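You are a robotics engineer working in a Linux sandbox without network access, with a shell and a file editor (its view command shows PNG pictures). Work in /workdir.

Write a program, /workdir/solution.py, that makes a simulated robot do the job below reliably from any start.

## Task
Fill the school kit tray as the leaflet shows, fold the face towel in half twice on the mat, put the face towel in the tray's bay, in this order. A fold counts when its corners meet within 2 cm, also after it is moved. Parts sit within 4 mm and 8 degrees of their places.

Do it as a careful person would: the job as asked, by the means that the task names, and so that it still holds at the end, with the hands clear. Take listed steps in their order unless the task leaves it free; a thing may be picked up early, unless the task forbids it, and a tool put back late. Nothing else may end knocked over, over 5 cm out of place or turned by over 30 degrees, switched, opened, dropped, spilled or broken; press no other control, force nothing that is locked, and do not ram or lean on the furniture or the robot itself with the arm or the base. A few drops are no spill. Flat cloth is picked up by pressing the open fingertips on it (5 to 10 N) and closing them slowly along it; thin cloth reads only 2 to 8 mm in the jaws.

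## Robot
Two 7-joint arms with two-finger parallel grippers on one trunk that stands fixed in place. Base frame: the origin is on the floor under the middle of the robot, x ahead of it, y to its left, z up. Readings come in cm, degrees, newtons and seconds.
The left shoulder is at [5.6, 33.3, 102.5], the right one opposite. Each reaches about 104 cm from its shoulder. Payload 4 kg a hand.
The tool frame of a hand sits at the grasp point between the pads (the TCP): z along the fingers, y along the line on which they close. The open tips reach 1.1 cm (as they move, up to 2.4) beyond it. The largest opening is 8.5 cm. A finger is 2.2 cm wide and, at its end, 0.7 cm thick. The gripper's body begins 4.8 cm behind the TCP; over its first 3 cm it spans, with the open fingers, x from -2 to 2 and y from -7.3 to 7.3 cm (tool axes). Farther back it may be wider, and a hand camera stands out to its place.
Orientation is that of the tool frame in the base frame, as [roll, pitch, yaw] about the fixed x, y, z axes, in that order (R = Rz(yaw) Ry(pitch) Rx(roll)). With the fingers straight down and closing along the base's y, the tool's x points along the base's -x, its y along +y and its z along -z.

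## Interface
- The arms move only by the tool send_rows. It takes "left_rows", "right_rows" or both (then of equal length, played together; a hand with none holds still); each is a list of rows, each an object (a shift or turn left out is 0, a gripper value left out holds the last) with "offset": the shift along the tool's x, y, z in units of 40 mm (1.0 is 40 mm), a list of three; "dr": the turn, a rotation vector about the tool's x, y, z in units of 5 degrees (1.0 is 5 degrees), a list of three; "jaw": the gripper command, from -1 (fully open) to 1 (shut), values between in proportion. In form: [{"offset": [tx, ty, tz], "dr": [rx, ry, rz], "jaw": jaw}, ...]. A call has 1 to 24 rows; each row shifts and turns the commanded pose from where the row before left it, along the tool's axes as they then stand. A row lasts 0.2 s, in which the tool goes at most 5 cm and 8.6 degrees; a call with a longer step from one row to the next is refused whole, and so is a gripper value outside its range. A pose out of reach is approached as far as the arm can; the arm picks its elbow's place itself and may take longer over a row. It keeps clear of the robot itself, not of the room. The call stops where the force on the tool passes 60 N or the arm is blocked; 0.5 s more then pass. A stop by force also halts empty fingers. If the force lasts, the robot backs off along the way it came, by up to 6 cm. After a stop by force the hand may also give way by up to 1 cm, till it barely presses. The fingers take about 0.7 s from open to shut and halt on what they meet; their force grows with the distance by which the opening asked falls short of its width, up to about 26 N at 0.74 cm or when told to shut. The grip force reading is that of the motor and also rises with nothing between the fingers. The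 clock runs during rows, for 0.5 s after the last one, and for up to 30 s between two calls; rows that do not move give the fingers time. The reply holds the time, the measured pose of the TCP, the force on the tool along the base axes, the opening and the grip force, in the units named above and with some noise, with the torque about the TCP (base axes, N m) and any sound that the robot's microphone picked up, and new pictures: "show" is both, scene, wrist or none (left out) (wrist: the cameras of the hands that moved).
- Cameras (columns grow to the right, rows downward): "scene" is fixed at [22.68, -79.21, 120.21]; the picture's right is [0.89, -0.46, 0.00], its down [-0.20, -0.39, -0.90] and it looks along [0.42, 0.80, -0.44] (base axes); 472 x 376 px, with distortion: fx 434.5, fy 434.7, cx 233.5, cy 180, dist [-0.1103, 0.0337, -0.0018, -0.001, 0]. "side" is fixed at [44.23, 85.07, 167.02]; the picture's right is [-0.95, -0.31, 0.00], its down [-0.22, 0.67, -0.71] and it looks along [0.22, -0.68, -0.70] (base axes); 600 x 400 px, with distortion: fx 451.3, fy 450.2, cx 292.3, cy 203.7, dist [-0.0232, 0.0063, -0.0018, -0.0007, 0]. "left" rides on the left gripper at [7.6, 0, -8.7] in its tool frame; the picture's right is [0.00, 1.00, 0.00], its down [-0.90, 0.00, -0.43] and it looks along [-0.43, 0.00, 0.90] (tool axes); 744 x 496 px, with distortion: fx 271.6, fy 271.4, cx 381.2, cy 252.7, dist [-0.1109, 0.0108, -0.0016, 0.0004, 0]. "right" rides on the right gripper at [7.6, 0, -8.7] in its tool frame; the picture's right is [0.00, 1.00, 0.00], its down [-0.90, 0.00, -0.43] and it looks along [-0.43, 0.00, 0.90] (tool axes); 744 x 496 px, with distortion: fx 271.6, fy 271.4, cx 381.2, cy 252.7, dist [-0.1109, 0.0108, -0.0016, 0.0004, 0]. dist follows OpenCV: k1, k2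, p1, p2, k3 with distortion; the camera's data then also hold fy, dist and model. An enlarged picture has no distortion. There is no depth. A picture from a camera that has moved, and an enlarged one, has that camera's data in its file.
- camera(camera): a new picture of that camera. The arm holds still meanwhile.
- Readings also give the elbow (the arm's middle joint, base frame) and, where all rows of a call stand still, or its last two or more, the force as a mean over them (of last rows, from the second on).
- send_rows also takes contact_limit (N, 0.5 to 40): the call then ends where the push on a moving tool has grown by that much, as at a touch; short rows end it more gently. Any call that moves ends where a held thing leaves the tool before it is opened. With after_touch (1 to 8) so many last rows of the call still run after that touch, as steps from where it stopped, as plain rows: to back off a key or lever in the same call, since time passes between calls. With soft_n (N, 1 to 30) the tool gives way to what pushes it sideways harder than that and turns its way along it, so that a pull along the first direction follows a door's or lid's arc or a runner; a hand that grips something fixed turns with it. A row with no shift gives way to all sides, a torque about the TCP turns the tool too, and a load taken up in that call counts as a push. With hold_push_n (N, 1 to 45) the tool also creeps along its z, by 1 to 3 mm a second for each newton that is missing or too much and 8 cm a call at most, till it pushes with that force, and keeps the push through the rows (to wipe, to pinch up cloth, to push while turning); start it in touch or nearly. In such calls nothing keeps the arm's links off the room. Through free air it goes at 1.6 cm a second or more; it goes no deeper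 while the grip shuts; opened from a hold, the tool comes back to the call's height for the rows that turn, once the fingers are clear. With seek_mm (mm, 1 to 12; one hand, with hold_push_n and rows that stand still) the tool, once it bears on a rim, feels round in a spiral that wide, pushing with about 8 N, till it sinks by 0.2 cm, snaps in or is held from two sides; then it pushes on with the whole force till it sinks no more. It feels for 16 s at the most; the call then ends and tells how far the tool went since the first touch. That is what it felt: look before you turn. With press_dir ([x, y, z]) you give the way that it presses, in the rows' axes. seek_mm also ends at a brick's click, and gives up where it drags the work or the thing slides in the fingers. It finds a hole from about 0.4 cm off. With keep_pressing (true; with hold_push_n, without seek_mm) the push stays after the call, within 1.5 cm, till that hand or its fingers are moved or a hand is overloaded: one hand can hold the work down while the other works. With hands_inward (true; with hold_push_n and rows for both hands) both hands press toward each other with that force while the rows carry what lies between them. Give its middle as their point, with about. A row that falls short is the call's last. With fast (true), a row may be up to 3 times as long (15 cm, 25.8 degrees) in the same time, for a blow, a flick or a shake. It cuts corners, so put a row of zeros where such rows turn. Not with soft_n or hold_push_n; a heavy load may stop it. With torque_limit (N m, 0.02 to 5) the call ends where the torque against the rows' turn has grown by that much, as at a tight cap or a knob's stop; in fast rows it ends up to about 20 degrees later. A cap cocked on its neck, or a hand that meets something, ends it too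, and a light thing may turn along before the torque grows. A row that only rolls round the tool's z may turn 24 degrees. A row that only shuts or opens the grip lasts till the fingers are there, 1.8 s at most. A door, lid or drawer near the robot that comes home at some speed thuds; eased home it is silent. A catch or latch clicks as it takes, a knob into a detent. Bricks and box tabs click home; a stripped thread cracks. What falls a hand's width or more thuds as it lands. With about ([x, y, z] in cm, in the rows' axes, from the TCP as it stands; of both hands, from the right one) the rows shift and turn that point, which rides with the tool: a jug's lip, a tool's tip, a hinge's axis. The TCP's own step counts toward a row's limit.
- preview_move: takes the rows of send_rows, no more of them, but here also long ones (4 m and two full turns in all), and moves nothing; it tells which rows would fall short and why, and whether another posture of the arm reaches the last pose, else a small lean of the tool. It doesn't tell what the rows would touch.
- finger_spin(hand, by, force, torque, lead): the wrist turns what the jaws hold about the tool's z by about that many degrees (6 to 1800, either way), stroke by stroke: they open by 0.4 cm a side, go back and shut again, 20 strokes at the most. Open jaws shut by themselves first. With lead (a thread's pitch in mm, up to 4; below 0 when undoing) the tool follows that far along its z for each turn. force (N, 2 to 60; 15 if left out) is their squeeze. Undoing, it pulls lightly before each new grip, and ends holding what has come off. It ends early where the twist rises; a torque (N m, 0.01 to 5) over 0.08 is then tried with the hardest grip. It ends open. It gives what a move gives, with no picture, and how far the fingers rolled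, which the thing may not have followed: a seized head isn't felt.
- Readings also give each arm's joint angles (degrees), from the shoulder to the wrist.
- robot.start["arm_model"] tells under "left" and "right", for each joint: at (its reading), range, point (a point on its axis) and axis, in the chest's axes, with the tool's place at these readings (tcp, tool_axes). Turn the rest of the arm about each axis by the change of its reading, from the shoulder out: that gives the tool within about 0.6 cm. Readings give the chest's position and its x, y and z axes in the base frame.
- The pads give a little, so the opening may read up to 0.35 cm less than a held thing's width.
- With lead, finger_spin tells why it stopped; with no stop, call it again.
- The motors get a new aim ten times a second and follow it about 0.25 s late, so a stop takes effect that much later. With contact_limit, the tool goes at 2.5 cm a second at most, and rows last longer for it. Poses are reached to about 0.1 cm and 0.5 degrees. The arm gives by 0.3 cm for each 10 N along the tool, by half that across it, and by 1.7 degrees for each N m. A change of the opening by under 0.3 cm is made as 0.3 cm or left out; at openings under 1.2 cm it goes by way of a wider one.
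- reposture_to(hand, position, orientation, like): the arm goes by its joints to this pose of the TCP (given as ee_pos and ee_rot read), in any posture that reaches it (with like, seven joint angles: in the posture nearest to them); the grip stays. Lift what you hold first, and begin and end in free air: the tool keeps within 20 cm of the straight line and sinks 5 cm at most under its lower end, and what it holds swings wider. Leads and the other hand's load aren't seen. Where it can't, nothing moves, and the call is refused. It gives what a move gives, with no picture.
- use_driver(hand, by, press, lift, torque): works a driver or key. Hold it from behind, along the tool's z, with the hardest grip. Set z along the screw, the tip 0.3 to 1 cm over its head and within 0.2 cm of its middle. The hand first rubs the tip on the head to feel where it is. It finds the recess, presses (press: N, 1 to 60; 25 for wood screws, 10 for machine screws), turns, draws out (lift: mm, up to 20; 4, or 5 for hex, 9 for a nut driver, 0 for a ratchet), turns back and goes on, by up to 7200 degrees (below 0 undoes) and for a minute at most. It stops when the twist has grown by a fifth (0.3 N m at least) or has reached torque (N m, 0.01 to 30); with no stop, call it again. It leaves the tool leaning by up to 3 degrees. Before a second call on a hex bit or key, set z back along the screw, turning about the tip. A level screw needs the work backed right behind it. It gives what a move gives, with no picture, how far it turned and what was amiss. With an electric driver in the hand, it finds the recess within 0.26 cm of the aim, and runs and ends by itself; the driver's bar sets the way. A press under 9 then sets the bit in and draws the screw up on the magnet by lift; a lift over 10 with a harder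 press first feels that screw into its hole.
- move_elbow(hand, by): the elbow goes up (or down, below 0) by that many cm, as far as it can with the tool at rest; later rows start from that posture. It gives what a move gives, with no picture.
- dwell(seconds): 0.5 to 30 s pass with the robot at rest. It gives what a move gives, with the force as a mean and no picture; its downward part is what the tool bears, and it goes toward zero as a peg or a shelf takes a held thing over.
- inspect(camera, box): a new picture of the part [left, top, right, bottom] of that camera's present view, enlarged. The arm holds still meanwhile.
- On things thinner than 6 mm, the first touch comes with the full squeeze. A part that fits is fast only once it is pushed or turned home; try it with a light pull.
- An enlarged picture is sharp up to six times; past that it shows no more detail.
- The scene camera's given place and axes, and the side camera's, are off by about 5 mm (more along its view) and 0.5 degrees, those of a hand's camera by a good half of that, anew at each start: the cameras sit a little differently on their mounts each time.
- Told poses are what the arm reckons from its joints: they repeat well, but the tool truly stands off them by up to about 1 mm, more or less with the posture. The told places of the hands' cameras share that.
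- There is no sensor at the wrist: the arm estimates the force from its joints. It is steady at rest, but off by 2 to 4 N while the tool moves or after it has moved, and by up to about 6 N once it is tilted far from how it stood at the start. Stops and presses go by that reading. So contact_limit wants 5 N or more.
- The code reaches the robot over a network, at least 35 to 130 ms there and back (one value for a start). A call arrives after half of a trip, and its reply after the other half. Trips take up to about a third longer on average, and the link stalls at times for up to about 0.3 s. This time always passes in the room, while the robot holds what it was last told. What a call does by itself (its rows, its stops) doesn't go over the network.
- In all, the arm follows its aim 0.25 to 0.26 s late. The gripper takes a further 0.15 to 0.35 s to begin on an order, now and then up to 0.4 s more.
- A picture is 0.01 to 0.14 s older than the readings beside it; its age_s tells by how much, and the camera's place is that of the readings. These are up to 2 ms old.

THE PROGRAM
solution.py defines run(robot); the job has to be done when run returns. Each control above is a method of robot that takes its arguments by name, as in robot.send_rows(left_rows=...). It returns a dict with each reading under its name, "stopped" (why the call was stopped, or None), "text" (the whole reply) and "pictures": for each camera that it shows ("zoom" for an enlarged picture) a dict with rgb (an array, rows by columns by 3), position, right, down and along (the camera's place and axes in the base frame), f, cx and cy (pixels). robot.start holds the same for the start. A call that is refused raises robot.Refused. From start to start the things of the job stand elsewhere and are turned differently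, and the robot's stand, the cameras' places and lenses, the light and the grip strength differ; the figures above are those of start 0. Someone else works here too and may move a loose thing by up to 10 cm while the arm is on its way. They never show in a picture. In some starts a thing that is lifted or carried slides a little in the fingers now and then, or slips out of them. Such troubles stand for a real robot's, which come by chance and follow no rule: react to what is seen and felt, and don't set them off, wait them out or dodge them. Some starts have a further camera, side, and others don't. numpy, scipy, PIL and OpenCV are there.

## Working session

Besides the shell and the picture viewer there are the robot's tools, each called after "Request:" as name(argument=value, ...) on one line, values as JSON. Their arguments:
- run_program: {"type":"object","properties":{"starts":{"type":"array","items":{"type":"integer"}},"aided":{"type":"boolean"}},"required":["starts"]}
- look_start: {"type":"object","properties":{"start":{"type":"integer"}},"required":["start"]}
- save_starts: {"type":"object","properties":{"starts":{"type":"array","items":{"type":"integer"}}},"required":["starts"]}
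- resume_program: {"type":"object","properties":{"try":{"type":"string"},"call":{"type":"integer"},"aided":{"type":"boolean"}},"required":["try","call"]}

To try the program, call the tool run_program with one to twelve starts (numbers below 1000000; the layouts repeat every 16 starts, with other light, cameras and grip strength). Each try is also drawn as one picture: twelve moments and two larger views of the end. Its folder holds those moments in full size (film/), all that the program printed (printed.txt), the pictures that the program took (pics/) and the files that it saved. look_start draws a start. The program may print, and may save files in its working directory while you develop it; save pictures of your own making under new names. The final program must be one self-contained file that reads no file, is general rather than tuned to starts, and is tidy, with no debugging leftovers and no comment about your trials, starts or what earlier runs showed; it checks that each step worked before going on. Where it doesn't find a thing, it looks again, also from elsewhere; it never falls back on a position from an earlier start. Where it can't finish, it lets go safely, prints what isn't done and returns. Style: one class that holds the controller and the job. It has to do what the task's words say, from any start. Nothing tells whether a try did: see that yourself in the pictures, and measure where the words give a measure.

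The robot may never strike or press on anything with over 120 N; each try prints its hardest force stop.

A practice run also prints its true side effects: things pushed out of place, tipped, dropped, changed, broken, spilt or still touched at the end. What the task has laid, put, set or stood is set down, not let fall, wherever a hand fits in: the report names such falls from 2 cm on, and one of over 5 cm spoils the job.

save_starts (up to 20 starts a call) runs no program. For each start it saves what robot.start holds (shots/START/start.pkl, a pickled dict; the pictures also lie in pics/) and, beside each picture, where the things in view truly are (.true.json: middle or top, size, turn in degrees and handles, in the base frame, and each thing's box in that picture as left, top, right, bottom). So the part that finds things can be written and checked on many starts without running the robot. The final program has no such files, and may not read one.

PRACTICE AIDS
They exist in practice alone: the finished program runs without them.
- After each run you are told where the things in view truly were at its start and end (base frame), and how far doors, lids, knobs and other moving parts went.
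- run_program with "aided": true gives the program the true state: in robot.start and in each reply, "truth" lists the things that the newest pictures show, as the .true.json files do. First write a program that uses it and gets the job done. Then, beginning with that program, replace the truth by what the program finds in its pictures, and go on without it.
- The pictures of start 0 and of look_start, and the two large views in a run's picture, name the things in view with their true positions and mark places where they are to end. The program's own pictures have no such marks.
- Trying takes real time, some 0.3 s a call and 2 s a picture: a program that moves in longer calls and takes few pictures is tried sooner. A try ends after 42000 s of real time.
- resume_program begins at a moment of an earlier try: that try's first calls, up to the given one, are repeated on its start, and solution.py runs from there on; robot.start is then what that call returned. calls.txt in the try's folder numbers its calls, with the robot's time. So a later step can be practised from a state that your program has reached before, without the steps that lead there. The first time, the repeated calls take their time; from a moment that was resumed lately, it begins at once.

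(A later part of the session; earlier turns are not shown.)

```bash
cd /workdir/src; cat a_head.py a_see.py
```

```text
"""Fills the school kit tray, folds the face towel twice and lays it in the tray's bay.

Lengths are in cm and angles in degrees, in the robot's base frame. The frame of the tray, and of
a part that sits in it, has x from the bay toward the sockets, y to the left and z up.
"""
import contextlib
import functools
import itertools
from collections import namedtuple

import cv2
import numpy as np
from scipy import ndimage, spatial
from scipy.spatial.transform import Rotation

X, Y, UP = np.eye(3)
HANDS = ('left', 'right')
SIDE = {'left': 1, 'right': -1}
OTHER = {'left': 'right', 'right': 'left'}
SHOULDER = {'left': np.array([6, 33, 102.5]), 'right': np.array([6, -33, 102.5])}
UPPER_ARM, FOREARM, WRIST = 42.1, 31.4, 30.95
LEAST_BEND = 6.  # the wrist flips where it straightens
TABLE = 73.0
CLEAR = TABLE + 17.5

TRAY_HEIGHT, FLOOR = 3.5, .4
BAY, BAY_SIZE = np.array([-5., 0, 0]), 19.2
MAT = np.array([1, 31.5, 0])
LEAFLET = np.array([(u, v, z) for u, z in ((17.5, 0), (24, 0), (32, 25.5), (38, 25.5)) for v in (1, 61)])
TOWEL, TOWEL_THICKNESS = 30.2, .6
FRONT_EDGE = -19.
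PULL = 11.  # how far the tray is drawn toward the robot while it is filled
SECOND_GRIP = 7.
PINCH = 4.5  # the opening of the jaws as they are pressed on cloth
LEAST_WIDTH = {1: .15, 2: .49, 4: .85}  # what the jaws read with so many layers of towel in them
OVERHANG = 4.4  # how far the folded towel's corners are slid over the table's edge

# The hand's ways with the folded towel, as (x, z, tilt, opening): from the table's edge, and from the middle of the bay.
CLAMPING = ((-9, 5, 55, 8.5), (-8, -4.8, 72, 8.5), (-.7, -4.8, 75, 8.5), (-.8, -3.8, 75, 8.5), (-1.4, -.9, 75, 8.5), (-1.1, -.2, 70, 1.8))
LIFTING = ((0, 6, 40, 1.3), (4, 17, 25, 1.3), (5, 23, 25, 1.3))
LAYING = ((6, 23, 25, 1.3), (10.5, 19, 28, 1.3), (10.5, 17.5, 28, 1.3), (4.5, 13, 30, 1.3), (-3, 6, 33, 1.3), (-6.2, 1.8, 33, 1.3))
LEAVING = ((-6.2, 1.8, 33, 3.5), (-9, 6, 33, 3.5), (-9.5, 11, 30, 3.5))

# The share of red in each colour, and its share of blue as the imaginary part.
COLOURS = {'beige': [.375 + .27j], 'mat': [.24 + .31j, .3 + .29j], 'pink': [.43 + .3j], 'teal': [.14 + .435j, .25 + .385j],
           'white': [.338 + .315j], 'brown': [.46 + .2j], 'yellow': [.54 + .05j, .49 + .12j], 'red': [.6 + .17j, .69 + .12j],
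           'green': [.24 + .2j, .3 + .17j], 'blue': [.18 + .52j, .24 + .46j], 'purple': [.37 + .41j]}
GROUND = ('beige', 'mat', 'pink', 'teal')
UNSEEN = .35

# cap: the length of the upper end that has the colour; socket and hole: the place and size of its opening in the tray.
Part = namedtuple('Part', 'name size round colour cap socket hole')
NOTEBOOK = Part('notebook', (.7, 9.4, 14.6), False, 'yellow', 10.5, (13.5, 0), (.91, 9.7))
ERASER = Part('eraser', (1.25, 2.2, 5.6), False, 'white', 5.6, (13.21, 7.51), (1.47, 2.48))
HIGHLIGHTER = Part('highlighter', (1.6, 1.6, 9.), True, 'green', 9., (13.21, -7.41), (1.8,))
CRAYONS = Part('crayon box', (2.3, 6.1, 9.5), False, 'red', 9.5, (8., 5.61), (2.58, 6.39))
TUBE = Part('pencil tube', (3.6, 3.6, 10.), True, 'blue', 2.8, (8., -2.), (3.82,))
GLUE = Part('glue stick', (2., 2., 8.5), True, 'purple', 2.6, (8., -7.11), (2.21,))
SPIRAL = .4  # the share of the notebook's width that is its binding
LEAFLET_ORDER = (NOTEBOOK, ERASER, HIGHLIGHTER, CRAYONS, TUBE, GLUE)


class Pose(namedtuple('Pose', 'p R')):
    """A place and a rotation matrix; a @ b chains two poses."""

    def __matmul__(self, other):
        return Pose(self.p + self.R @ other.p, self.R @ other.R)

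    def inverse(self):
        return Pose(-self.p @ self.R, self.R.T)

    def shifted(self, by):
        return Pose(self.p + by, self.R)

    def apply(self, points):
        return np.asarray(points, float) @ self.R.T + self.p

    def local(self, points):
        return (np.asarray(points, float) - self.p) @ self.R


# tool: the TCP in the part's frame; skew: by how much the jaws meet the part askew before they shut.
Grip = namedtuple('Grip', 'tool width lean skew cost')
# One hand's share of a part's way: it takes the part at `source` and brings it to `target`.
Leg = namedtuple('Leg', 'hand grip source target')


def ending(legs, target):
    return legs[:-1] + [legs[-1]._replace(target=target)]


def turn(axis, degrees):
    return Rotation.from_rotvec(np.radians(degrees) * np.asarray(axis, float)).as_matrix()


def rz(degrees):
    return turn(UP, degrees)


def place(x=0., y=0., z=0., yaw=0.):
    return Pose(np.array([x, y, z], float), rz(yaw))


def norm(v):
    return np.linalg.norm(v, axis=-1)


def unit(v):
    return v / np.maximum(norm(v), 1e-9)[..., None]


def flat(v):
    return unit(np.asarray(v, float) * [1, 1, 0])


def at(p, z):
    return np.array([p[0], p[1], z], float)


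def heading(v):
    return np.degrees(np.arctan2(v[..., 1], v[..., 0]))


def wrap(angle, period=360.):
    return (angle + period / 2) % period - period / 2


def above(value, limit, scale):
    """A cost that grows with the square of the excess over a limit."""
    return (np.maximum(value - limit, 0) / scale) ** 2


def cheapest(options):
    return min(options, key=lambda option: option[0], default=(np.inf, None))


def tool(azimuth, lean=0.):
    """Fingers down and leaning toward the azimuth, the camera on that side, the jaws closing across."""
    return rz(azimuth) @ turn(Y, -lean) @ np.diag([1., -1, -1])


def jaw(width):
    return float(np.clip(1 - width / 4.25, -1, 1))


def tip(width):
    """How far the fingertips stand beyond the TCP at an opening."""
    return 2.4 - 5.715 * (1 - np.sqrt(1 - ((width / 2 - .52) / 5.715) ** 2))


def hand_boxes(width):
    """The hand at an opening, as boxes in the tool frame: (middles, half sizes)."""
    h, t = width / 2, tip(width)
    knuckle, elbow = h + 3.3, 6.2 + .13 * width
    finger = [(-1.1, 1.1, h, h + .7, t - 3.75, t), (-1.1, 1.1, h, h + 1.35, t - 4.2, t - .65),
              (-1.95, 1.95, h + .2, h + 1.4, t - 7, t - 3.5), (-1.35, 1.35, h, knuckle, t - 5.7, t - 4.2),
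              (-1.35, 1.35, h, max(knuckle, (knuckle + elbow) / 2), t - 7.4, t - 5.7), (-1.35, 1.35, 0, elbow, -9, t - 7.4)]
    body = [(-2, 2, -4.2, 4.2, -10, -4.7), (-3.8, 3.8, -3.8, 3.8, -14, -10), (-5.5, -3.2, -1.5, 1.5, -11.9, -8.2),
            (6.4, 9.6, -1.5, 1.5, -11.4, -8.2), (3, 7, -.8, .8, -12.5, -10), (3, 7.7, -4.6, 4.6, -16.7, -13.5),
            (-4.6, 4.6, -4.6, 4.6, -36, -14)]
    boxes = np.array(finger + [(a, b, -d, -c, e, f) for a, b, c, d, e, f in finger] + body).reshape(-1, 3, 2)
    return boxes.mean(2), np.diff(boxes)[..., 0] / 2


def box_points(low, high, spacing):
    """Points spread over the faces of a box."""
    axes = [np.linspace(a, b, int(np.ceil((b - a) / spacing)) + 1) for a, b in zip(low, high)]
    points = np.stack(np.meshgrid(*axes), -1).reshape(-1, 3)
    return points[((points == low) | (points == high)).any(1)]


@functools.lru_cache(None)
def hand_points(width, spacing):
    return np.vstack([box_points(m - s, m + s, spacing) for m, s in zip(*hand_boxes(width))])


def part_points(part, spacing=1.2):
    a, b, height = part.size
    points = box_points((-a / 2, -b / 2, 0), (a / 2, b / 2, height), spacing)
    if part.round:
        points[:, :2] *= np.minimum(1, a / 2 / np.maximum(norm(points[:, :2]), 1e-6))[:, None]
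    return points


def hand_gap(hand_pose, width, points):
    """The least distance between the hand and some points; below zero where they meet."""
    local = hand_pose.local(points)
    local = local[(np.abs(local[:, :2]) < 13).all(1) & (local[:, 2] < 6)]
    if not len(local):
        return 3.
    middles, halves = hand_boxes(width)
    return min(3., (np.abs(local[:, None] - middles) - halves).max(2).min())


def wrist_offset(hand, pose):
    return pose.p - WRIST * pose.R[:, 2] - SHOULDER[hand]


def roll(hand, pose):
    """Roughly the last joint's angle: zero with the camera on the side away from the shoulder."""
    return -heading(flat(wrist_offset(hand, pose)) @ pose.R)


def joints(hand, pose):
    """Shoulder, elbow (as high as it goes), wrist and TCP."""
    offset = wrist_offset(hand, pose)
    span, along = norm(offset), unit(offset)
    ahead = np.clip((UPPER_ARM ** 2 + span ** 2 - FOREARM ** 2) / (2 * span), 0, UPPER_ARM)
    elbow = ahead * along + np.sqrt(UPPER_ARM ** 2 - ahead ** 2) * unit(UP - along[2] * along)
    return np.array([0 * UP, elbow, offset, pose.p - SHOULDER[hand]]) + SHOULDER[hand]


def wrist_angles(hand, pose):
    """How far the wrist bends toward the shoulder, how far it bends in all, and how far the tool is twisted."""
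    shoulder, elbow, wrist, _ = joints(hand, pose)
    forearm, fingers = unit(wrist - elbow), pose.R[:, 2]
    inward = np.cross(flat(np.cross(UP, wrist - shoulder)), forearm)
    twist = wrap(heading(np.cross(forearm, fingers) @ pose.R) + 90)
    return np.degrees(np.arctan2(fingers @ inward, fingers @ forearm)), np.degrees(np.arccos(fingers @ forearm)), twist


def strain(hand, pose):
    """How near a pose, and the 4 cm over it, come to the arm's limits; infinite beyond them."""
    offset = wrist_offset(hand, pose)
    span = norm(offset)
    if not 28 < span < 72.4 or norm(offset + 4 * UP) > 72.9:
        return np.inf
    inward, bend, twist = wrist_angles(hand, pose)
    twist = max(abs(twist), abs(roll(hand, pose)))
    if inward < LEAST_BEND or bend > 110 or twist > 150:
        return np.inf
    return above(span, 66, 3) + above(-span, -36, 3) + above(-inward, -16, 4) + above(bend, 90, 10) + above(twist, 80, 35)


def polyline(corners, step):
    """Points at even steps along a broken line, from the first step to its end."""
    corners = np.array(corners, float)
    run = np.r_[0, np.cumsum(norm(np.diff(corners[:, :3], axis=0)))]
    marks = np.linspace(0, run[-1], int(run[-1] / step) + 2)[1:]
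    return np.stack([np.interp(marks, run, column) for column in corners.T], 1)


def way(frame, *points):
    """Points given in a level frame, as (x, y, z, yaw) in the base frame."""
    return [(*frame.apply(point), heading(frame.R[:, 0])) for point in points]


def arc(start, end, step, turning):
    """Level frames at even steps from one to another."""
    yaw, angle = heading(start.R[:, 0]), heading(end.R[:, 0] @ start.R)
    count = int(max(norm(end.p - start.p) / step, abs(angle) / turning)) + 1
    return [place(*start.p + t * (end.p - start.p), yaw + t * angle) for t in np.arange(1, count + 1) / count]


def between(corners, sides):
    """The frame in the middle of an edge: its y runs from the corner on side -1 to that on side 1."""
    along = sum(sides[hand] * corners[hand] for hand in HANDS)
    return place(*sum(corners.values()) / 2, heading(along) - 90)


def fingertips(point, R, width):
    """The pose of a hand whose rounded fingertips rest on a point."""
    return Pose(point + .5 * UP - (tip(width) - .5) * R[:, 2] + .6 * np.clip(4 * R[2, 0], -1, 1) * R[:, 0], R)


def tilted(frame, x, z, tilt, width, axes):
    """The pose of a hand that tilts toward a frame's x, one finger under the other and its tip at x and z."""
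    R = frame.R @ turn(Y, -tilt)
    return Pose(frame.apply([x, 0, z]) + R @ (width / 2 * X - tip(width) * axes[:, 2]), R @ axes)


def angle_between(a, b):
    return np.degrees(Rotation.from_matrix(a.R.T @ b.R).magnitude())


class Failed(Exception):
    """A step did not work."""


class Slipped(Failed):
    """A thing has slipped out of the fingers."""


class Moved(Failed):
    """A part is not where it was seen."""

    def __init__(self, part):
        super().__init__('the %s is not where it was' % part.name)
        self.part = part


class Shape:
    """Upright prisms: edges to look for in pictures, and solids that hide what lies behind them."""

    def __init__(self, prisms, holes=()):
        self.solids, edges = [], []
        for outline, low, high in prisms:
            foot, top = outline + low * UP, outline + high * UP
            sides = unit(np.cross(np.roll(outline, -1, 0) - outline, UP))
            self.solids.append((np.vstack([sides, UP, -UP]), np.r_[(sides * outline).sum(1), high, -low]))
            for i, side in enumerate(sides):
                edges += [(top[i - 1], top[i], sides[i - 1], UP, False), (foot[i - 1], foot[i], sides[i - 1], -UP, False),
                          (foot[i], top[i], sides[i - 1], side, len(sides) > 8)]
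        edges += [(rim[i - 1], rim[i], UP, UP, False) for rim in holes for i in range(len(rim))]
        start, end, one, other, smooth = map(np.array, zip(*edges))
        counts = np.clip(norm(end - start) / .15, 1, 28).astype(int)
        self.along, self.one, self.other, self.smooth = (np.repeat(a, counts, 0) for a in (unit(end - start), one, other, smooth))
        self.points = np.vstack([a + np.outer((np.arange(n) + 1) / (n + 1), b - a) for a, b, n in zip(start, end, counts)])

    def hides(self, pose, eye, points, margin):
        """Which of the points this shape, grown by a margin, hides from an eye."""
        eye, rays = pose.local(eye), (points - eye) @ pose.R
        hidden = np.zeros(len(points), bool)
        for normals, levels in self.solids:
            closing = rays @ normals.T
            reach = (levels + margin - normals @ eye) / np.where(closing == 0, 1e-12, closing)
            hidden |= np.where(closing < 0, reach, 0).max(1) < np.where(closing < 0, 1, reach).min(1)
        return hidden

    def edges(self, pose, view, others):
        """The edge points that a view shows, as indices; others are (shape, pose, margin) that may hide them."""
        eye = pose.local(view.pose.p) - self.points
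        one, other = (eye * self.one).sum(1) > 0, (eye * self.other).sum(1) > 0
        shown = np.flatnonzero(np.where(self.smooth, one != other, one | other) & view.shows(pose.apply(self.points)))
        for shape, where, margin in [(self, pose, -.02)] + view.hands + others:
            shown = shown[~shape.hides(where, view.pose.p, pose.apply(self.points[shown]), margin)]
        return shown


def oblong(a, b, x=0., y=0.):
    return np.array([[-1, -1, 0], [1, -1, 0], [1, 1, 0], [-1, 1, 0]]) * [a / 2, b / 2, 0] + [x, y, 0]


def circle(diameter, x=0., y=0.):
    return np.array([rz(angle)[:, 0] for angle in range(0, 360, 9)]) * diameter / 2 + [x, y, 0]


def section(part, size, x=0., y=0.):
    return circle(size[0], x, y) if part.round else oblong(*size[:2], x, y)


@functools.lru_cache(None)
def part_shape(part):
    outline = oblong(part.size[0], part.size[1] - SPIRAL, 0, -SPIRAL / 2) if part is NOTEBOOK else section(part, part.size)
    return Shape([(outline, 0, part.size[2])])


@functools.lru_cache(None)
def hand_shape(width):
    return Shape([(oblong(*2 * half[:2], *middle[:2]), middle[2] - half[2], middle[2] + half[2])
                  for middle, half in zip(*hand_boxes(width)) if middle[2] > -10 and middle[0] < 1 or middle[2] < -12])


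BLOCK = Shape([(oblong(10, 20, 10), 0, TRAY_HEIGHT)],
              [section(part, part.hole, *part.socket) + TRAY_HEIGHT * UP for part in LEAFLET_ORDER])
BLOCK_TOP = place(10, 0, TRAY_HEIGHT)
WALLS = Shape([(outline, 0, TRAY_HEIGHT) for outline in (oblong(.4, 20, -14.8), oblong(20, .4, -5, 9.8), oblong(20, .4, -5, -9.8))])
STAND = Shape([(oblong(4.4, 10.6), -.3, .5), (oblong(2.4, 10.6), .5, 3)])
PAD = np.array([(1.21, -2.63, 0), (1.21, .34, 0), (1.1, .77, 0), (.78, 1.08, 0), (.35, 1.2, 0)])
OPEN_FINGERS = Shape([(np.vstack([PAD, PAD[::-1] * [-1, 1, 1]]), *ends) for ends in ((4.33, 4.86), (-4.86, -4.33))])
FINGERS_FRAME = Pose(np.zeros(3), turn(X, 90))


def stances(part, slopes=(0,)):
    """The ways in which a part rests on a level: standing, or lying with one end raised by a slope."""
    lying = [turn(Y, 90 - slope) @ rz(spin) for slope in slopes for spin in (0, 90)[:1 + (part in (ERASER, CRAYONS))]]
    return [Pose(-(part_points(part, .4) @ R[2]).min() * UP, R) for R in [np.eye(3)] * (0 in slopes) + lying]


def middle(part, pose):
    return pose.apply(part.size[2] / 2 * UP)


def reversed_ends(part, pose):
    """A lying part's pose with its ends changed over."""
    return pose @ Pose(part.size[2] * UP, turn(Y if part is NOTEBOOK else X, 180))


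def coloured_points(part, R):
    """Points that show a part's colour. White shows only on the face that is uppermost under the rotation R."""
    half = np.array([*part.size[:2], part.cap]) / 2
    grid = np.array(list(itertools.product((-1, 0, 1), (-1, -.35, .35, 1), np.linspace(-1, 1, 5))))
    if part.round:
        grid[:, :2] /= np.maximum(norm(grid[:, :2]), 1)[:, None]
    points = grid * (.82 * half - .05)
    if part.colour == 'white':
        axis = np.abs(R[2]).argmax()
        points[:, axis] = half[axis] * np.sign(R[2, axis])
    return points + (part.size[2] - half[2]) * UP


def camera_pose(picture):
    axes = np.array([picture['right'], picture['down'], picture['along']]).T
    return Pose(np.array(picture['position'], float), Rotation.from_matrix(axes).as_matrix())


class View:
    """A picture, with the pose of its camera (x to the right, y down, z along the view) and of the hands."""

    def __init__(self, picture, pose, hands):
        self.rgb, self.pose, self.hands = picture['rgb'], pose, hands
        self.size = np.array(self.rgb.shape[1::-1])
        self.focal = np.array([picture['f'], picture.get('fy', picture['f'])])
        self.centre = np.array([picture['cx'], picture['cy']])
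        self.dist = np.array(picture.get('dist', np.zeros(5)), float)

    def project(self, points):
        local = self.pose.local(points)
        x, y = (local[..., i] / np.maximum(local[..., 2], .01) for i in range(2))
        k1, k2, p1, p2, _ = self.dist
        r2 = x * x + y * y
        gain = 1 + k1 * r2 + k2 * r2 * r2 + 2 * (p1 * y + p2 * x)
        return np.stack([x * gain + p2 * r2, y * gain + p1 * r2], -1) * self.focal + self.centre

    def rays(self, pixels):
        plain = cv2.undistortPoints(((pixels - self.centre) / self.focal)[:, None], np.eye(3), self.dist)[:, 0]
        return np.c_[plain, np.ones(len(plain))] @ self.pose.R.T

    def on_level(self, pixels, z):
        rays = self.rays(pixels)
        return self.pose.p + rays * ((z - self.pose.p[2]) / np.minimum(rays[:, 2], -.01))[:, None]

    def shows(self, points):
        pixels = self.project(points)
        return ((pixels > 4) & (pixels < self.size - 5)).all(-1)

    @staticmethod
    def read(image, pixels):
        return cv2.remap(image, pixels.astype(np.float32), None, cv2.INTER_LINEAR, borderValue=UNSEEN)

    def colours(self):
        """A mask for each colour, with the table top as the white balance."""
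        image = cv2.GaussianBlur(self.rgb.astype(np.float32), (0, 0), .8) + 1
        light = image @ np.ones(3, np.float32)
        share = (image[..., 0] + 1j * image[..., 2]) / light
        beige = COLOURS['beige'][0]
        table = share[(np.abs(share - beige) < .025) & (light > 400)]
        if len(table) > 3000:
            share += beige - complex(np.median(table.real), np.median(table.imag))
        gaps = {name: np.min([np.abs(share - known) for known in some], 0) for name, some in COLOURS.items()}
        least = np.min(list(gaps.values()), 0)
        return {name: (gap == least) & (light > {'white': 400, 'beige': 200}.get(name, 75)) for name, gap in gaps.items()}

    def match(self, colour, covered=()):
        """One where the picture has a colour, zero on the bare ground, and between where other things are."""
        ground = np.any([self.colours[name] for name in GROUND], 0)
        match = np.where(self.colours[colour], 1, np.where(ground, 0, UNSEEN)).astype(np.float32)
        for points in covered:
            cv2.fillConvexPoly(match, cv2.convexHull(np.clip(self.project(points), -2000, 3000).astype(np.int32)), UNSEEN)
        return match

    def covers(self, match, bodies):
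        """How well each body, given by its points, fills a patch of its colour and leaves none round it."""
        pixels, around = self.project(bodies), circle(2)[::3, :2]
        margin = (.5 + .05 * norm(np.ptp(bodies[0], axis=0))) * self.focal[0] / norm(bodies[:, :1] - self.pose.p)[..., None]
        ring = np.take_along_axis(pixels, (pixels @ around.T).argmax(1)[..., None], 1) + margin * around
        return self.read(match, pixels).mean(1) - .5 * (self.read(match, ring) > .7).mean(1)

    def slopes(self):
        """The gradients of the colours along the columns and the rows, in units of the picture's grain."""
        image = cv2.GaussianBlur(np.log(self.rgb.astype(np.float32) + 25), (0, 0), 1.)
        slopes = [cv2.Sobel(image, -1, *order) for order in ((1, 0), (0, 1))]
        return [slope / (np.median(norm(slopes[0])) + .01) for slope in slopes]

    def ridges(self, pixels, normals, reach):
        """Along each normal: how sure each pixel is to be the crest of an edge across it, and that crest's exact place."""
        steps = np.arange(-reach - 1, reach + 2)
        line = pixels[:, None] + steps[:, None] * normals[:, None]
        (gx, gy), (nx, ny) = (self.read(slope, line) for slope in self.slopes), normals.T[..., None, None]
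        across, askew = norm(gx * nx + gy * ny), norm(gy * nx - gx * ny)[:, 1:-1]
        before, here, after = across[:, :-2], across[:, 1:-1], across[:, 2:]
        strength = np.maximum(here - 2 * askew - 1, 0) * (here > before) * (here >= after)
        return strength / (strength + 3), steps[1:-1] + (after - before) / np.maximum(4 * here - 2 * before - 2 * after, 1e-6)


def best_shift(crests, slopes, centre, scope):
    """Searches for the step that puts most edge points on crests; slopes tell their pixels per step."""
    random, reach = np.random.default_rng(0), crests.shape[1] // 2
    steps = np.vstack([np.zeros(6), random.normal(size=(3000, 6)) * scope])
    for blur in np.geomspace(max(reach / 14, 1), 1, 6):
        soft = ndimage.grey_dilation(crests, structure=-(np.arange(-int(2 * blur), int(2 * blur) + 1)[None] / blur) ** 2 / 5)
        offsets = np.clip(np.rint(steps @ slopes.T).astype(int) + reach, 0, 2 * reach)
        scores = soft[np.arange(len(soft)), offsets].mean(1) - .004 * ((steps + centre) ** 2).sum(1)
        best = steps[np.argsort(-scores)[:80]]
        jitter = np.linalg.inv(slopes.T @ slopes / len(slopes) / (blur / 2) ** 2 + 6 * np.eye(6) / scope ** 2)
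        steps = np.vstack([best, best.repeat(14, 0) + random.multivariate_normal(np.zeros(6), jitter, 80 * 14)])
    return best[0]


def fit(shape, pose, frame, spread, views, others):
    """Moves a shape till its edges lie on those in the views.

    It shifts along and turns about the axes of `frame`, by about `spread`. Returns the pose, and the share
    of the edge points that the pictures bear out.
    """
    def moved(step):
        change = step * spread
        return frame @ Pose(change[:3], Rotation.from_rotvec(change[3:], degrees=True).as_matrix()) @ frame.inverse() @ pose

    step = np.zeros(6)
    for scope in (1., .3, 0, 0):
        now, nudged, lines, slopes = moved(step), [moved(step + .01 * axis) for axis in np.eye(6)], [], []
        for view in views:
            shown = shape.edges(now, view, others)
            points = shape.points[shown]
            pixels = view.project(now.apply(points))
            normals = unit(view.project(now.apply(points + .01 * shape.along[shown])) - pixels) @ [[0, 1], [-1, 0]]
            slopes.append(np.stack([((view.project(near.apply(points)) - pixels) * normals).sum(1) / .01 for near in nudged], 1))
            lines += [(view, pixels, normals)] if len(shown) else []
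        slopes = np.vstack(slopes)
        if len(slopes) < 20:
            return pose, 0.
        reach = int(np.clip(2.5 * scope * np.percentile(norm(slopes), 90), 6, 200))
        crests, offsets = map(np.vstack, zip(*(view.ridges(pixels, normals, reach) for view, pixels, normals in lines)))
        change = best_shift(crests, slopes, step, scope) if scope else np.zeros(6)
        for window in (2.5, 2, 1.5, 1.5):
            weights = crests / (1 + ((offsets - (slopes @ change)[:, None]) / window) ** 2) ** 2
            nearest = np.arange(len(weights)), weights.argmax(1)
            weighted = slopes.T * weights[nearest] / 16
            change = np.linalg.solve(weighted @ slopes + np.eye(6), weighted @ offsets[nearest] - step)
        step += change
    return moved(step), (weights[nearest] > .2).mean()


def spot(points, stance, views, matches, allowed):
    """The likeliest places of a coloured thing, as (match, pose): its stance, turned about the vertical and shifted."""
    random, points = np.random.default_rng(0), stance.apply(points)

    def placed(states, points):
        across = (points[..., 0] + 1j * points[..., 1]) * np.exp(1j * states[:, 2:]) + states[:, :1] + 1j * states[:, 1:2]
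        return np.stack(np.broadcast_arrays(across.real, across.imag, points[..., 2]), -1)

    def scores(states):
        return np.mean([view.covers(match, placed(states, points)) for view, match in zip(views, matches)], 0)

    seeds = [np.zeros((0, 3))]
    for view, match in zip(views, matches):
        blobs = ndimage.label(match == 1)[0]
        if blobs.any():
            odds = np.bincount(blobs.ravel())[blobs[blobs > 0]] ** -.5
            pixels = random.choice(np.argwhere(blobs)[:, ::-1], 6000, p=odds / odds.sum())
            anchors, states = random.choice(points, 6000), np.c_[np.zeros((6000, 2)), random.uniform(-np.pi, np.pi, 6000)]
            states[:, :2] = (view.on_level(pixels, anchors[:, 2]) - placed(states, anchors[:, None])[:, 0])[:, :2]
            seeds.append(states[allowed(np.c_[states[:, :2], np.full(6000, TABLE)])][:2000])
    states, found = np.vstack(seeds), []
    if not len(states):
        return found
    states = states[np.argsort(-scores(states))[:100]]
    for jitter in (1, .7, .5, .3, .2, .1):
        tries = states[:, None] + np.vstack([np.zeros(3), random.normal(size=(15, 3))]) * [jitter, jitter, 2 * jitter / norm(points[:, :2]).max()]
        marks = scores(tries.reshape(-1, 3)).reshape(-1, 16)
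        states, marks = tries[np.arange(len(tries)), marks.argmax(1)], marks.max(1)
    middles = placed(states, points).mean(1)
    while len(found) < 4 and marks.max() > .4:
        x, y, yaw = states[marks.argmax()]
        found.append((marks.max(), place(x, y, 0, np.degrees(yaw)) @ stance))
        marks[(norm(middles - middles[marks.argmax()]) < 1.5) & (np.abs(np.cos(states[:, 2] - yaw)) > .9)] = 0
    return found
```

```bash
cd /workdir/src; cat b_move.py c_see.py
```

```text
class KitPacker:
    """The controller of both arms, and the job."""

    def __init__(self, robot):
        self.robot = robot
        self.state = dict(robot.start)
        self.aim = {hand: self.pose(hand) for hand in HANDS}
        self.mount = {hand: self.pose(hand).inverse() @ camera_pose(robot.start['pictures'][hand]) for hand in HANDS}
        self.bench = self.tray = self.stand = self.folded = None
        self.places, self.seated, self.held, self.astray, self.on_cloth = {}, [], {}, {}, []

    # ------------------------------------------------------------------ moving

    def call(self, control, **arguments):
        reply = getattr(self.robot, control)(**arguments)
        self.state.update(reply)
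        for hand in HANDS:
            if hand + '_rows' in arguments or arguments.get('hand') == hand:
                self.aim[hand] = self.pose(hand)
        if 'left the tool' in (reply.get('stopped') or ''):
            raise Slipped('something slipped out of the fingers')
        return reply

    def pose(self, hand):
        return Pose(np.array(self.state[hand + '_ee_pos'], float),
                    Rotation.from_euler('xyz', self.state[hand + '_ee_rot'], degrees=True).as_matrix())

    def width(self, hand):
        return self.state[hand + '_grip_width']

    @staticmethod
    def line(hand, start, end, step=4.6, turning=7.5):
        """Poses from start to end, a row apart; the tool rolls the way that keeps its last joint in range."""
        axis = np.cross(start.R[:, 2], end.R[:, 2])
        swing = np.degrees(np.arctan2(norm(axis), start.R[:, 2] @ end.R[:, 2]))
        wanted = roll(hand, end) - roll(hand, start)
        twist = wanted + wrap(heading(end.R[:, 0] @ turn(unit(axis), swing) @ start.R) - wanted)
        count = int(max(norm(end.p - start.p) / step, np.hypot(swing, twist) / turning)) + 1
        return [Pose(start.p + t * (end.p - start.p), turn(unit(axis), swing * t) @ start.R @ rz(twist * t))
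                for t in np.arange(1, count + 1) / count]

    def rows(self, hand, path):
        rows, last = [], self.aim[hand]
        for pose in path:
            change = last.inverse() @ pose
            vector = Rotation.from_matrix(change.R).as_rotvec(degrees=True)
            count = int(max(norm(change.p) / 4.95, norm(vector) / 8.5)) + 1
            for i in range(count):
                offset = Rotation.from_rotvec(-vector * i / count, degrees=True).apply(change.p / count)
                rows.append({'offset': (offset / 4).tolist(), 'dr': (vector / count / 5).tolist()})
            last = pose
        return rows

    def follow(self, paths, width=None, **options):
        """Plays paths of one or both hands together; tells whether they ran to their end."""
        rows = {hand: self.rows(hand, path) for hand, path in paths.items()}
        count = max(map(len, rows.values()))
        for some in rows.values():
            some += [{} for _ in range(count - len(some))]
            if width is not None:
                some[0]['jaw'] = jaw(width)
        for i in range(0, count, 24):
            reply = self.call('send_rows', **{hand + '_rows': some[i:i + 24] for hand, some in rows.items()}, **options)
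            if reply['stopped'] or 'out of reach' in reply['text']:
                return False
        for hand, path in paths.items():  # friction stops the arm a little short of its aim
            self.aim[hand] = self.pose(hand).shifted(.6 * np.clip(path[-1].p - self.pose(hand).p, -.15, .15))
        return True

    def move(self, goals, step=4.6, **options):
        return self.follow({hand: self.line(hand, self.pose(hand), goal, step) for hand, goal in goals.items()}, **options)

    def sweep(self, hand, poses, step, **options):
        """Moves a hand straight from pose to pose."""
        path = [self.pose(hand)]
        for pose in poses:
            path += self.line(hand, path[-1], pose, step, 5.)
        if not self.follow({hand: path[1:]}, **options):
            raise Failed('the %s arm is held up' % hand)

    def rise(self, hand, by, step=1.2):
        self.move({hand: self.pose(hand).shifted(by * UP)}, step)

    def grip(self, hand, width):
        self.call('send_rows', **{hand + '_rows': [{'jaw': jaw(width)}]})

    def bulk(self, hand, spacing):
        """Points of a hand and what it holds, in the tool frame."""
        points = hand_points(self.width(hand), 2 * spacing)
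        if hand not in self.held:
            return points
        part, grip = self.held[hand]
        return np.vstack([points, grip.tool.local(part_points(part, spacing))])

    def raised(self, hand, pose, level):
        return pose.shifted(max(0., level - pose.apply(self.bulk(hand, 50.))[:, 2].min()) * UP)

    def within_reach(self, hand, pose):
        """Leans a pose about its lowest point till the arm reaches it with a bent wrist."""
        bulk = self.bulk(hand, 50.)
        for _ in range(60):
            offset = wrist_offset(hand, pose)
            too_far = norm(offset) > 72.6
            if not too_far and wrist_angles(hand, pose)[0] >= LEAST_BEND:
                break
            pivot = min(pose.apply(bulk), key=lambda point: point[2])
            lean = turn(unit(np.cross(offset, offset + SHOULDER[hand] - pivot)) if too_far else flat(np.cross(UP, offset)), 1.)
            pose = Pose(pivot + lean @ (pose.p - pivot), lean @ pose.R)
        return pose

    def lifts(self, hand, path):
        """How far each pose of a path has to rise: an empty hand passes over everything, a load as low as is safe."""
        if hand not in self.held:
            bulk = self.bulk(hand, 50.)
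            return np.array([max(0., CLEAR - pose.apply(bulk)[:, 2].min()) for pose in path])
        tops = np.vstack([points for points, _ in self.obstacles(self.tray, self.places, None)[1:]])
        tree, bulk, lifts = spatial.cKDTree(tops[:, :2]), self.bulk(hand, 1.5), []
        for pose in path:
            points = pose.apply(bulk)
            margin = min(4., 1.3 + .2 * min(norm((pose.p - end.p)[:2]) for end in (path[0], path[-1])))
            pairs = spatial.cKDTree(points[:, :2]).sparse_distance_matrix(tree, margin, output_type='ndarray')
            lifts.append(np.r_[0, TABLE + 3.5 - points[:, 2], tops[pairs['j'], 2] + 2 - points[pairs['i'], 2]].max())
        return ndimage.maximum_filter1d(lifts, 5)

    def route(self, hand, goal):
        """A path straight up, across above what is on the bench, and straight down to the goal."""
        start = self.pose(hand)
        level = [start] + self.line(hand, start, goal, 1.5 if hand in self.held else 2.3, 3.75)
        for i in range(1, len(level) - 1):
            inward = wrist_angles(hand, level[i])[0]
            lean = np.clip(20 - inward, 0, 3 * min(i, len(level) - 1 - i))
            level[i] = Pose(level[i].p, turn(flat(np.cross(UP, wrist_offset(hand, level[i]))), lean) @ level[i].R)
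        across = [pose.shifted(lift * UP) for pose, lift in zip(level, self.lifts(hand, level))]
        path = self.line(hand, start, across[0], 3.) + across[::2] + across[-1:] * 2 + self.line(hand, across[-1], goal, 3.)
        return [self.within_reach(hand, pose) for pose in path[:-1]] + [goal]

    def travel(self, hand, goal, width=None):
        """Takes a hand to a pose over the top of everything, in another posture of the arm if need be."""
        if hand not in self.held and self.state[hand + '_joint angles'][5] < -LEAST_BEND:
            self.unwind(hand)
        if not self.follow({hand: self.route(hand, goal)}, width=width):
            self.unwind(hand)
            if not self.follow({hand: self.route(hand, goal)}, width=width):
                raise Failed('the %s arm cannot get there' % hand)

    def unwind(self, hand):
        """Draws a hand back, high over the bench, and gives the arm its plain posture: elbow up, wrist unwound."""
        self.move({hand: self.within_reach(hand, self.raised(hand, self.pose(hand), CLEAR + 6))})
        here, azimuth = self.pose(hand), 5 * SIDE[hand]
        spot = at(SHOULDER[hand] + 40 * rz(azimuth)[:, 0], CLEAR + 16)
        self.move({hand: Pose(spot, tool(azimuth + roll(hand, here) * -.8))})
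        for lean in (0, 45):
            with contextlib.suppress(self.robot.Refused):
                orientation = Rotation.from_matrix(tool(azimuth, lean)).as_euler('xyz', degrees=True)
                return self.call('reposture_to', hand=hand, position=spot.tolist(), orientation=orientation.tolist(),
                                 like=[-5., 10., 0., 100., 0., 65. - lean, 0.])
            here = self.pose(hand)
            wrist = here.p - WRIST * here.R[:, 2]
            swing = np.cross(here.R[:, 2], unit(wrist - self.state[hand + '_elbow']))
            R = turn(unit(swing), np.degrees(np.arcsin(norm(swing)))) @ here.R
            self.move({hand: Pose(spot, R)})

    def elbow_up(self, hand, least=5):
        gain = joints(hand, self.pose(hand))[1, 2] - self.state[hand + '_elbow'][2]
        if gain > least:
            with contextlib.suppress(self.robot.Refused):
                self.call('move_elbow', hand=hand, by=float(gain - .5))

    def park(self, hand):
        rest = Pose(np.array([43, 52 * SIDE[hand], 100.]), tool(0, 10))
        if norm(self.pose(hand).p - rest.p) > 2:
            self.travel(hand, rest)
            self.elbow_up(hand)

    # ------------------------------------------------------------------ seeing

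    def view(self, hand, pose, picture=None):
        """What a hand's camera shows from a pose of that hand."""
        poses = {hand: pose, OTHER[hand]: self.pose(OTHER[hand])}
        hands = [(hand_shape(round(self.width(each), 1)), poses[each], .03) for each in HANDS]
        return View(picture or self.robot.start['pictures'][hand], pose @ self.mount[hand], hands)

    def look(self, hand, points=None):
        """A picture from a hand's camera at rest: all of its view, or enlarged round some points."""
        self.call('dwell', seconds=.5)
        pose = self.pose(hand)
        if points is None:
            return self.view(hand, pose, self.call('camera', camera=hand)['pictures'][hand])
        wide = self.view(hand, pose)
        pixels = np.clip(wide.project(points), 0, wide.size)
        least = max(.17, 4.5 / norm(points - wide.pose.p).min())
        half = wide.size / 2 * np.clip(((np.ptp(pixels, axis=0) + 24) / wide.size).max(), least, .9)
        centre = np.clip((pixels.min(0) + pixels.max(0)) / 2, half, wide.size - half)
        box = np.r_[centre - half, centre + half].astype(int).tolist()
        return self.view(hand, pose, self.call('inspect', camera=hand, box=box)['pictures']['zoom'])

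    def calibrate(self, hand):
        """Finds how a camera sits on its hand, from the open fingers against the towel."""
        for u in (-2, 4, -8):
            over = self.bench.apply([u, MAT[1], 24])
            self.travel(hand, self.within_reach(hand, Pose(over, tool(heading(over - SHOULDER[hand]), 33))), width=8.5)
            view = self.look(hand, (self.pose(hand) @ FINGERS_FRAME).apply(OPEN_FINGERS.points))
            view.hands, fingers = [], self.pose(hand) @ FINGERS_FRAME
            seen, support = fit(OPEN_FINGERS, fingers, view.pose, (.25, .25, .5, .1, .1, .3), [view], [])
            if support > .55:
                self.mount[hand] = FINGERS_FRAME @ seen.inverse() @ view.pose
                return
        raise Failed('the %s camera does not see its fingers' % hand)

    def in_sight(self, without):
        """The things that may hide a part, or the tray, as (shape, pose, margin)."""
        things = [(part_shape(part), pose, .03 if part in self.seated else .15)
                  for part, pose in self.places.items() if part is not without]
        things += [(part_shape(part), self.pose(hand) @ grip.tool.inverse(), .3)
                   for hand, (part, grip) in self.held.items() if part is not without]
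        things += [(STAND, self.stand, .15)] if self.stand else []
        return things + ([(BLOCK, self.tray, .05), (WALLS, self.tray, .1)] if without else [])

    def fit_tray(self, guess, view, spread=(.4, .4, .15, .2, .2, 1.5)):
        return fit(BLOCK, guess, guess @ BLOCK_TOP, spread, [view], self.in_sight(None))

    def set_tray(self, pose):
        top = pose @ BLOCK_TOP
        self.tray = place(*top.p[:2], TABLE + TRAY_HEIGHT, heading(top.R[:, 0])) @ BLOCK_TOP.inverse()
        self.places.update({part: self.seat(part) for part in self.seated})

    def locate_tray(self, views):
        """Searches pictures for the tray; tells whether it is in one."""
        points = box_points((-14.8, -9.8, .2), (14.8, 9.8, 3.3), 5.)
        guesses = spot(points, place(z=TABLE), views, [view.match('teal') for view in views], lambda p: p[:, 0] > 20)
        fits = [self.fit_tray(guess @ place(yaw=yaw), view, (.8, .8, .3, .2, .2, 3))
                for _, guess in guesses[:2] for yaw in (0, 180) for view in views if view.shows(guess.p)]
        pose, support = max(fits, key=lambda found: found[1], default=(None, 0))
        if support > .5:
            self.set_tray(pose)
        return support > .5

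    def measure_tray(self, hand):
        """Brings the tray's pose up to date from where a hand stands."""
        for _ in range(2):
            pose, support = self.fit_tray(self.tray, self.look(hand, self.tray.apply(BLOCK.points)))
            if support > .55:
                return self.set_tray(pose)
            self.locate_tray([self.look(hand)])
        raise Failed('the tray is not to be seen')

    def check_tray(self):
        over = self.tray @ Pose(np.array([-6, 0, 22.]), tool(0, 32))
        hand = self.free_hand(over)
        self.travel(hand, self.within_reach(hand, over), width=8.5)
        self.measure_tray(hand)

    def ground(self, point):
        """The height on which a thing would lie at a point."""
        u, v, _ = self.tray.local(point)
        if abs(u) < 15 and abs(v) < 10:
            return TABLE + (TRAY_HEIGHT if u > 5 else FLOOR)
        return TABLE + TOWEL_THICKNESS * (np.abs(self.bench.local(point) - MAT)[:2].max() < TOWEL / 2)

    def on_table(self, points):
        u, v, _ = self.bench.local(points).T
        return (u > -27) & (v > -15) & (v < 103) & (u < np.where((v > 1) & (v < 61), 19, 43))

    def fit_part(self, part, guess, views, spread):
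        """Fits a part that stands or lies; the notebook stands in its stand."""
        others = self.in_sight(part) + [(STAND, guess, .3)] * int(part is NOTEBOOK and guess.R[2, 2] > .9)
        pose, support = fit(part_shape(part), guess, Pose(middle(part, guess), np.eye(3)), spread, views, others)
        if part.round and pose.R[2, 2] < .9:
            pose = pose @ place(yaw=heading(-pose.R[2]))
        return pose, support

    def locate(self, part, views, stances, spread=(.5, .5, .15, .5, .5, 10)):
        """Searches pictures for a part in some stances; returns (how sure, pose)."""
        covered = [self.bench.apply(LEAFLET)]
        covered += [pose.apply(part_points(other, 50.) * 1.05) for other, pose in self.places.items() if other is not part]
        matches = [view.match(part.colour, covered if part.colour == 'white' else []) for view in views]

        def tried(guess):
            if guess.R[2, 2] > .9 and guess.R[:, 0] @ self.bench.R[:, 0] < 0:  # what stands faces the robot
                guess = guess @ place(yaw=180)
            pose, support = self.fit_part(part, guess, views, spread)
            body = pose.apply(coloured_points(part, pose.R))[None]
            cover = [view.covers(match, body)[0] for view, match in zip(views, matches)]
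            return support * min(1, max(cover) / .7) * np.clip(min(cover) / .25, 0, 1), pose

        found = [(0., None)]
        for stance in stances:
            points = coloured_points(part, stance.R)
            for _, guess in spot(points, stance.shifted((TABLE + .3) * UP), views, matches, self.on_table):
                centre = guess.apply(points.mean(0))
                if part is not NOTEBOOK or stance.R[2, 2] < .9:
                    guess = guess.shifted((self.ground(centre) - TABLE - .3) * UP)
                found.append(tried(guess))
                if part.round and part.cap < part.size[2] and stance.R[2, 2] < .9:
                    found.append(tried(reversed_ends(part, guess).shifted((part.size[2] - part.cap) * guess.R[:, 2])))
        best = max(found, key=lambda option: option[0])
        return max(best, tried(best[1]), key=lambda option: option[0]) if best[0] else best

    def free_hand(self, pose):
        """The empty hand that is nearest to a pose; the other one makes room for it."""
        hand = min((hand for hand in HANDS if hand not in self.held), key=lambda hand: norm(wrist_offset(hand, pose)))
        self.park(OTHER[hand])
        return hand

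    def survey(self, near):
        """Yields pictures of the bench from above, the last three at a time: first near a point, then farther off."""
        spots = [self.bench @ Pose(np.array([u, v, 25.]), tool(0, 32))
                 for u, v in ((-16, -5), (-5, 8), (-16, 24), (-5, 40), (-16, 56), (-5, 76), (-16, 86), (4, 66))]
        views = []
        for pose in sorted(spots, key=lambda pose: norm((pose.p + 9 * self.bench.R[:, 0] - near)[:2])):
            hand = self.free_hand(pose)
            self.travel(hand, self.within_reach(hand, pose), width=8.5)
            views.append(self.look(hand))
            yield views[-3:]

    def examine(self, part, point):
        """Looks from three sides at a point where a part may be; tells whether it has found its pose."""
        hand = self.free_hand(Pose(point, tool(0)))
        azimuth, views = heading(point - SHOULDER[hand]), []
        for offset in ((-3, -8, 0), (-15, 0, 0), (-3, 8, 0)):
            pose = Pose(at(point + rz(azimuth) @ offset, CLEAR + 2), tool(azimuth, 25))
            self.travel(hand, self.within_reach(hand, pose), width=8.5)
            views.append(self.look(hand, point + circle(part.size[2] + 8)))
        seat, support = self.fit_seated(part, views)
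        if support > .5 and seat:
            self.seated.append(part)
            self.set_tray(self.tray)
            return True
        found = [self.locate(part, views, stances(part), (.5, .5, .4, 3, 3, 10))]
        if found[0][0] < .65:
            found.append(self.locate(part, views, stances(part, (-22, 22)), (.7, .7, 1, 9, 9, 10)))
        sure, pose = max(found, key=lambda option: option[0])
        if sure > .4:
            self.places[part] = self.head_first(part, pose, views) if pose.R[2, 2] < .7 else pose
        return sure > .4

    @staticmethod
    def head_first(part, pose, views):
        """Tells the ends of a lying part apart: toward its foot it shows more green."""
        lead = 0.
        for view in views:
            eye = pose.local(view.pose.p) - part.size[2] / 2 * UP
            face = flat(eye) * part.size[0] / 2 if part.round else np.sign(eye[0]) * part.size[0] / 2 * X
            across = np.linspace(-.4, .4, 15)[:, None] * part.size[1] * np.cross(UP, unit(face))
            green = view.read(view.rgb[..., 1], view.project(pose.apply([face + across + share * part.size[2] * UP for share in (.27, .73)])))
            lead += unit(eye) @ unit(face) * (green[0].mean() - green[1].mean())
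        return pose if lead > 0 else reversed_ends(part, pose)

    def fit_seated(self, part, views):
        """Whether a part, looked for in its socket, stands on the socket's floor; and how well the views bear that out."""
        seat = self.seat(part)
        pose, support = fit(part_shape(part), seat, seat @ place(z=2.), (.12, .12, .4, 2, 2, 1), views, self.in_sight(part))
        offset = seat.local(pose.p)
        return norm(offset[:2]) < .5 and abs(offset[2]) < .4, support

    def find_strays(self):
        """Finds the parts that have fallen or been moved."""
        for part, near in list(self.astray.items()):
            tried = [near] if part in self.places else []
            self.places.pop(part, None)
            if not (tried and self.examine(part, near)):
                for views in self.survey(near):
                    sure, pose = max((self.locate(part, some, stances(part)) for some in (views[-1:], views[-2:])), key=lambda option: option[0])
                    if sure > .25 and all(norm(middle(part, pose) - point) > 4 for point in tried):
                        tried.append(middle(part, pose))
                        if self.examine(part, tried[-1]):
                            break
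                else:
                    raise Failed('the %s is not to be found' % part.name)
            if part is NOTEBOOK and self.places[part].R[2, 2] > .9 and part not in self.seated:
                self.stand = self.places[part]
            del self.astray[part]

    def find_loose_parts(self):
        """Finds the parts that stand on the bench, the notebook in its stand."""
        for views in self.survey(self.bench.apply([0, 65, 0])):
            for part in sorted(set(LEAFLET_ORDER) - set(self.places), key=lambda part: part is ERASER) * (len(views) > 1):
                sure, pose = self.locate(part, views, [place()])
                if sure > .52:
                    self.places[part] = pose
            if len(self.places) == len(LEAFLET_ORDER):
                break
        self.stand = self.places.get(NOTEBOOK)
        self.astray = {part: self.bench.apply([0, 65, 0]) for part in LEAFLET_ORDER if part not in self.places}

    def watch(self, hand):
        """Takes the idle hand to where its camera sees, from the side, what the other hand holds."""
        worker = self.pose(OTHER[hand])
        part, grip = self.held[OTHER[hand]]
        where = worker @ grip.tool.inverse()
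        arm = joints(OTHER[hand], worker)
        arm[1] = self.state[OTHER[hand] + '_elbow']
        arm, options = polyline(arm, 5.), []
        furniture = np.vstack([points for points, _ in self.obstacles(self.tray, {}, None)[:2]])
        for azimuth, distance, aside, lean in itertools.product(range(-135, 136, 15), (32, 42, 54, 68), (-35, 0, 35), (35, 55)):
            along = rz(azimuth)[:, 0]
            pose = Pose(at(where.p - distance * along, CLEAR + 3), tool(azimuth + aside, lean))
            cost = strain(hand, pose) + 8 * (1 - abs(along @ worker.R[:, 1])) + distance / 10
            if cost < np.inf and self.view(hand, pose).shows(where.apply([[0, 0, -5], [0, 0, 7]])).all():
                own = polyline(joints(hand, pose), 5.)
                cost += above(-norm(own[:, None] - arm).min(), -26, 3) + above(-norm(own[:, None] - furniture).min(), -16, 2)
                options.append((cost + above(-own[6:, 0].min(), -25, 3), pose))
        shape, best = part_shape(part), []
        for cost, pose in sorted(options, key=lambda option: option[0])[:25]:
            shown = shape.points[shape.edges(where, self.view(hand, pose), self.in_sight(part))]
            best.append((cost + 10 / (1 + (shown[:, 2] < .1).sum() / 3), pose))
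        if best:
            self.travel(hand, cheapest(best)[1], width=8.5)

    def measure_held(self, hand, at_tray):
        """Measures how a part sits in the fingers; at the tray, returns the tray's pose as that hand sees it."""
        part, grip = self.held[hand]
        if self.width(hand) < grip.width - .5:
            raise Failed('the %s is no longer in the fingers' % part.name)
        points = (self.pose(hand) @ grip.tool.inverse()).apply(part_points(part, 50.))
        points = np.vstack([points, self.tray.apply(BLOCK.points)]) if at_tray else np.vstack([points - 2 * UP, points])
        own, side = self.look(hand, points), self.look(OTHER[hand], points)
        tray = None
        if at_tray:
            tray, support = self.fit_tray(self.tray, own)
            if support < .45:
                raise Failed('the tray is not where it was')
            self.set_tray(tray)
            seen, support = fit(BLOCK, tray, side.pose, (.1, .1, .1, .25, .25, .25), [side], self.in_sight(None))
            side.pose = tray @ seen.inverse() @ side.pose if support > .35 else side.pose
        pose = self.pose(hand)
        for doubt in (1, 3):
            where, support = fit(part_shape(part), pose @ grip.tool.inverse(), pose.shifted(pose.R[:, 2]),
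                                 (.35 * doubt, .07, .35 * doubt, .5, 4 * doubt, .5), [own, side], self.in_sight(part))
            if support > .4:
                self.held[hand] = part, grip._replace(tool=where.inverse() @ pose)
                return tray
        raise Failed('the %s does not sit in the fingers as it should' % part.name)
```

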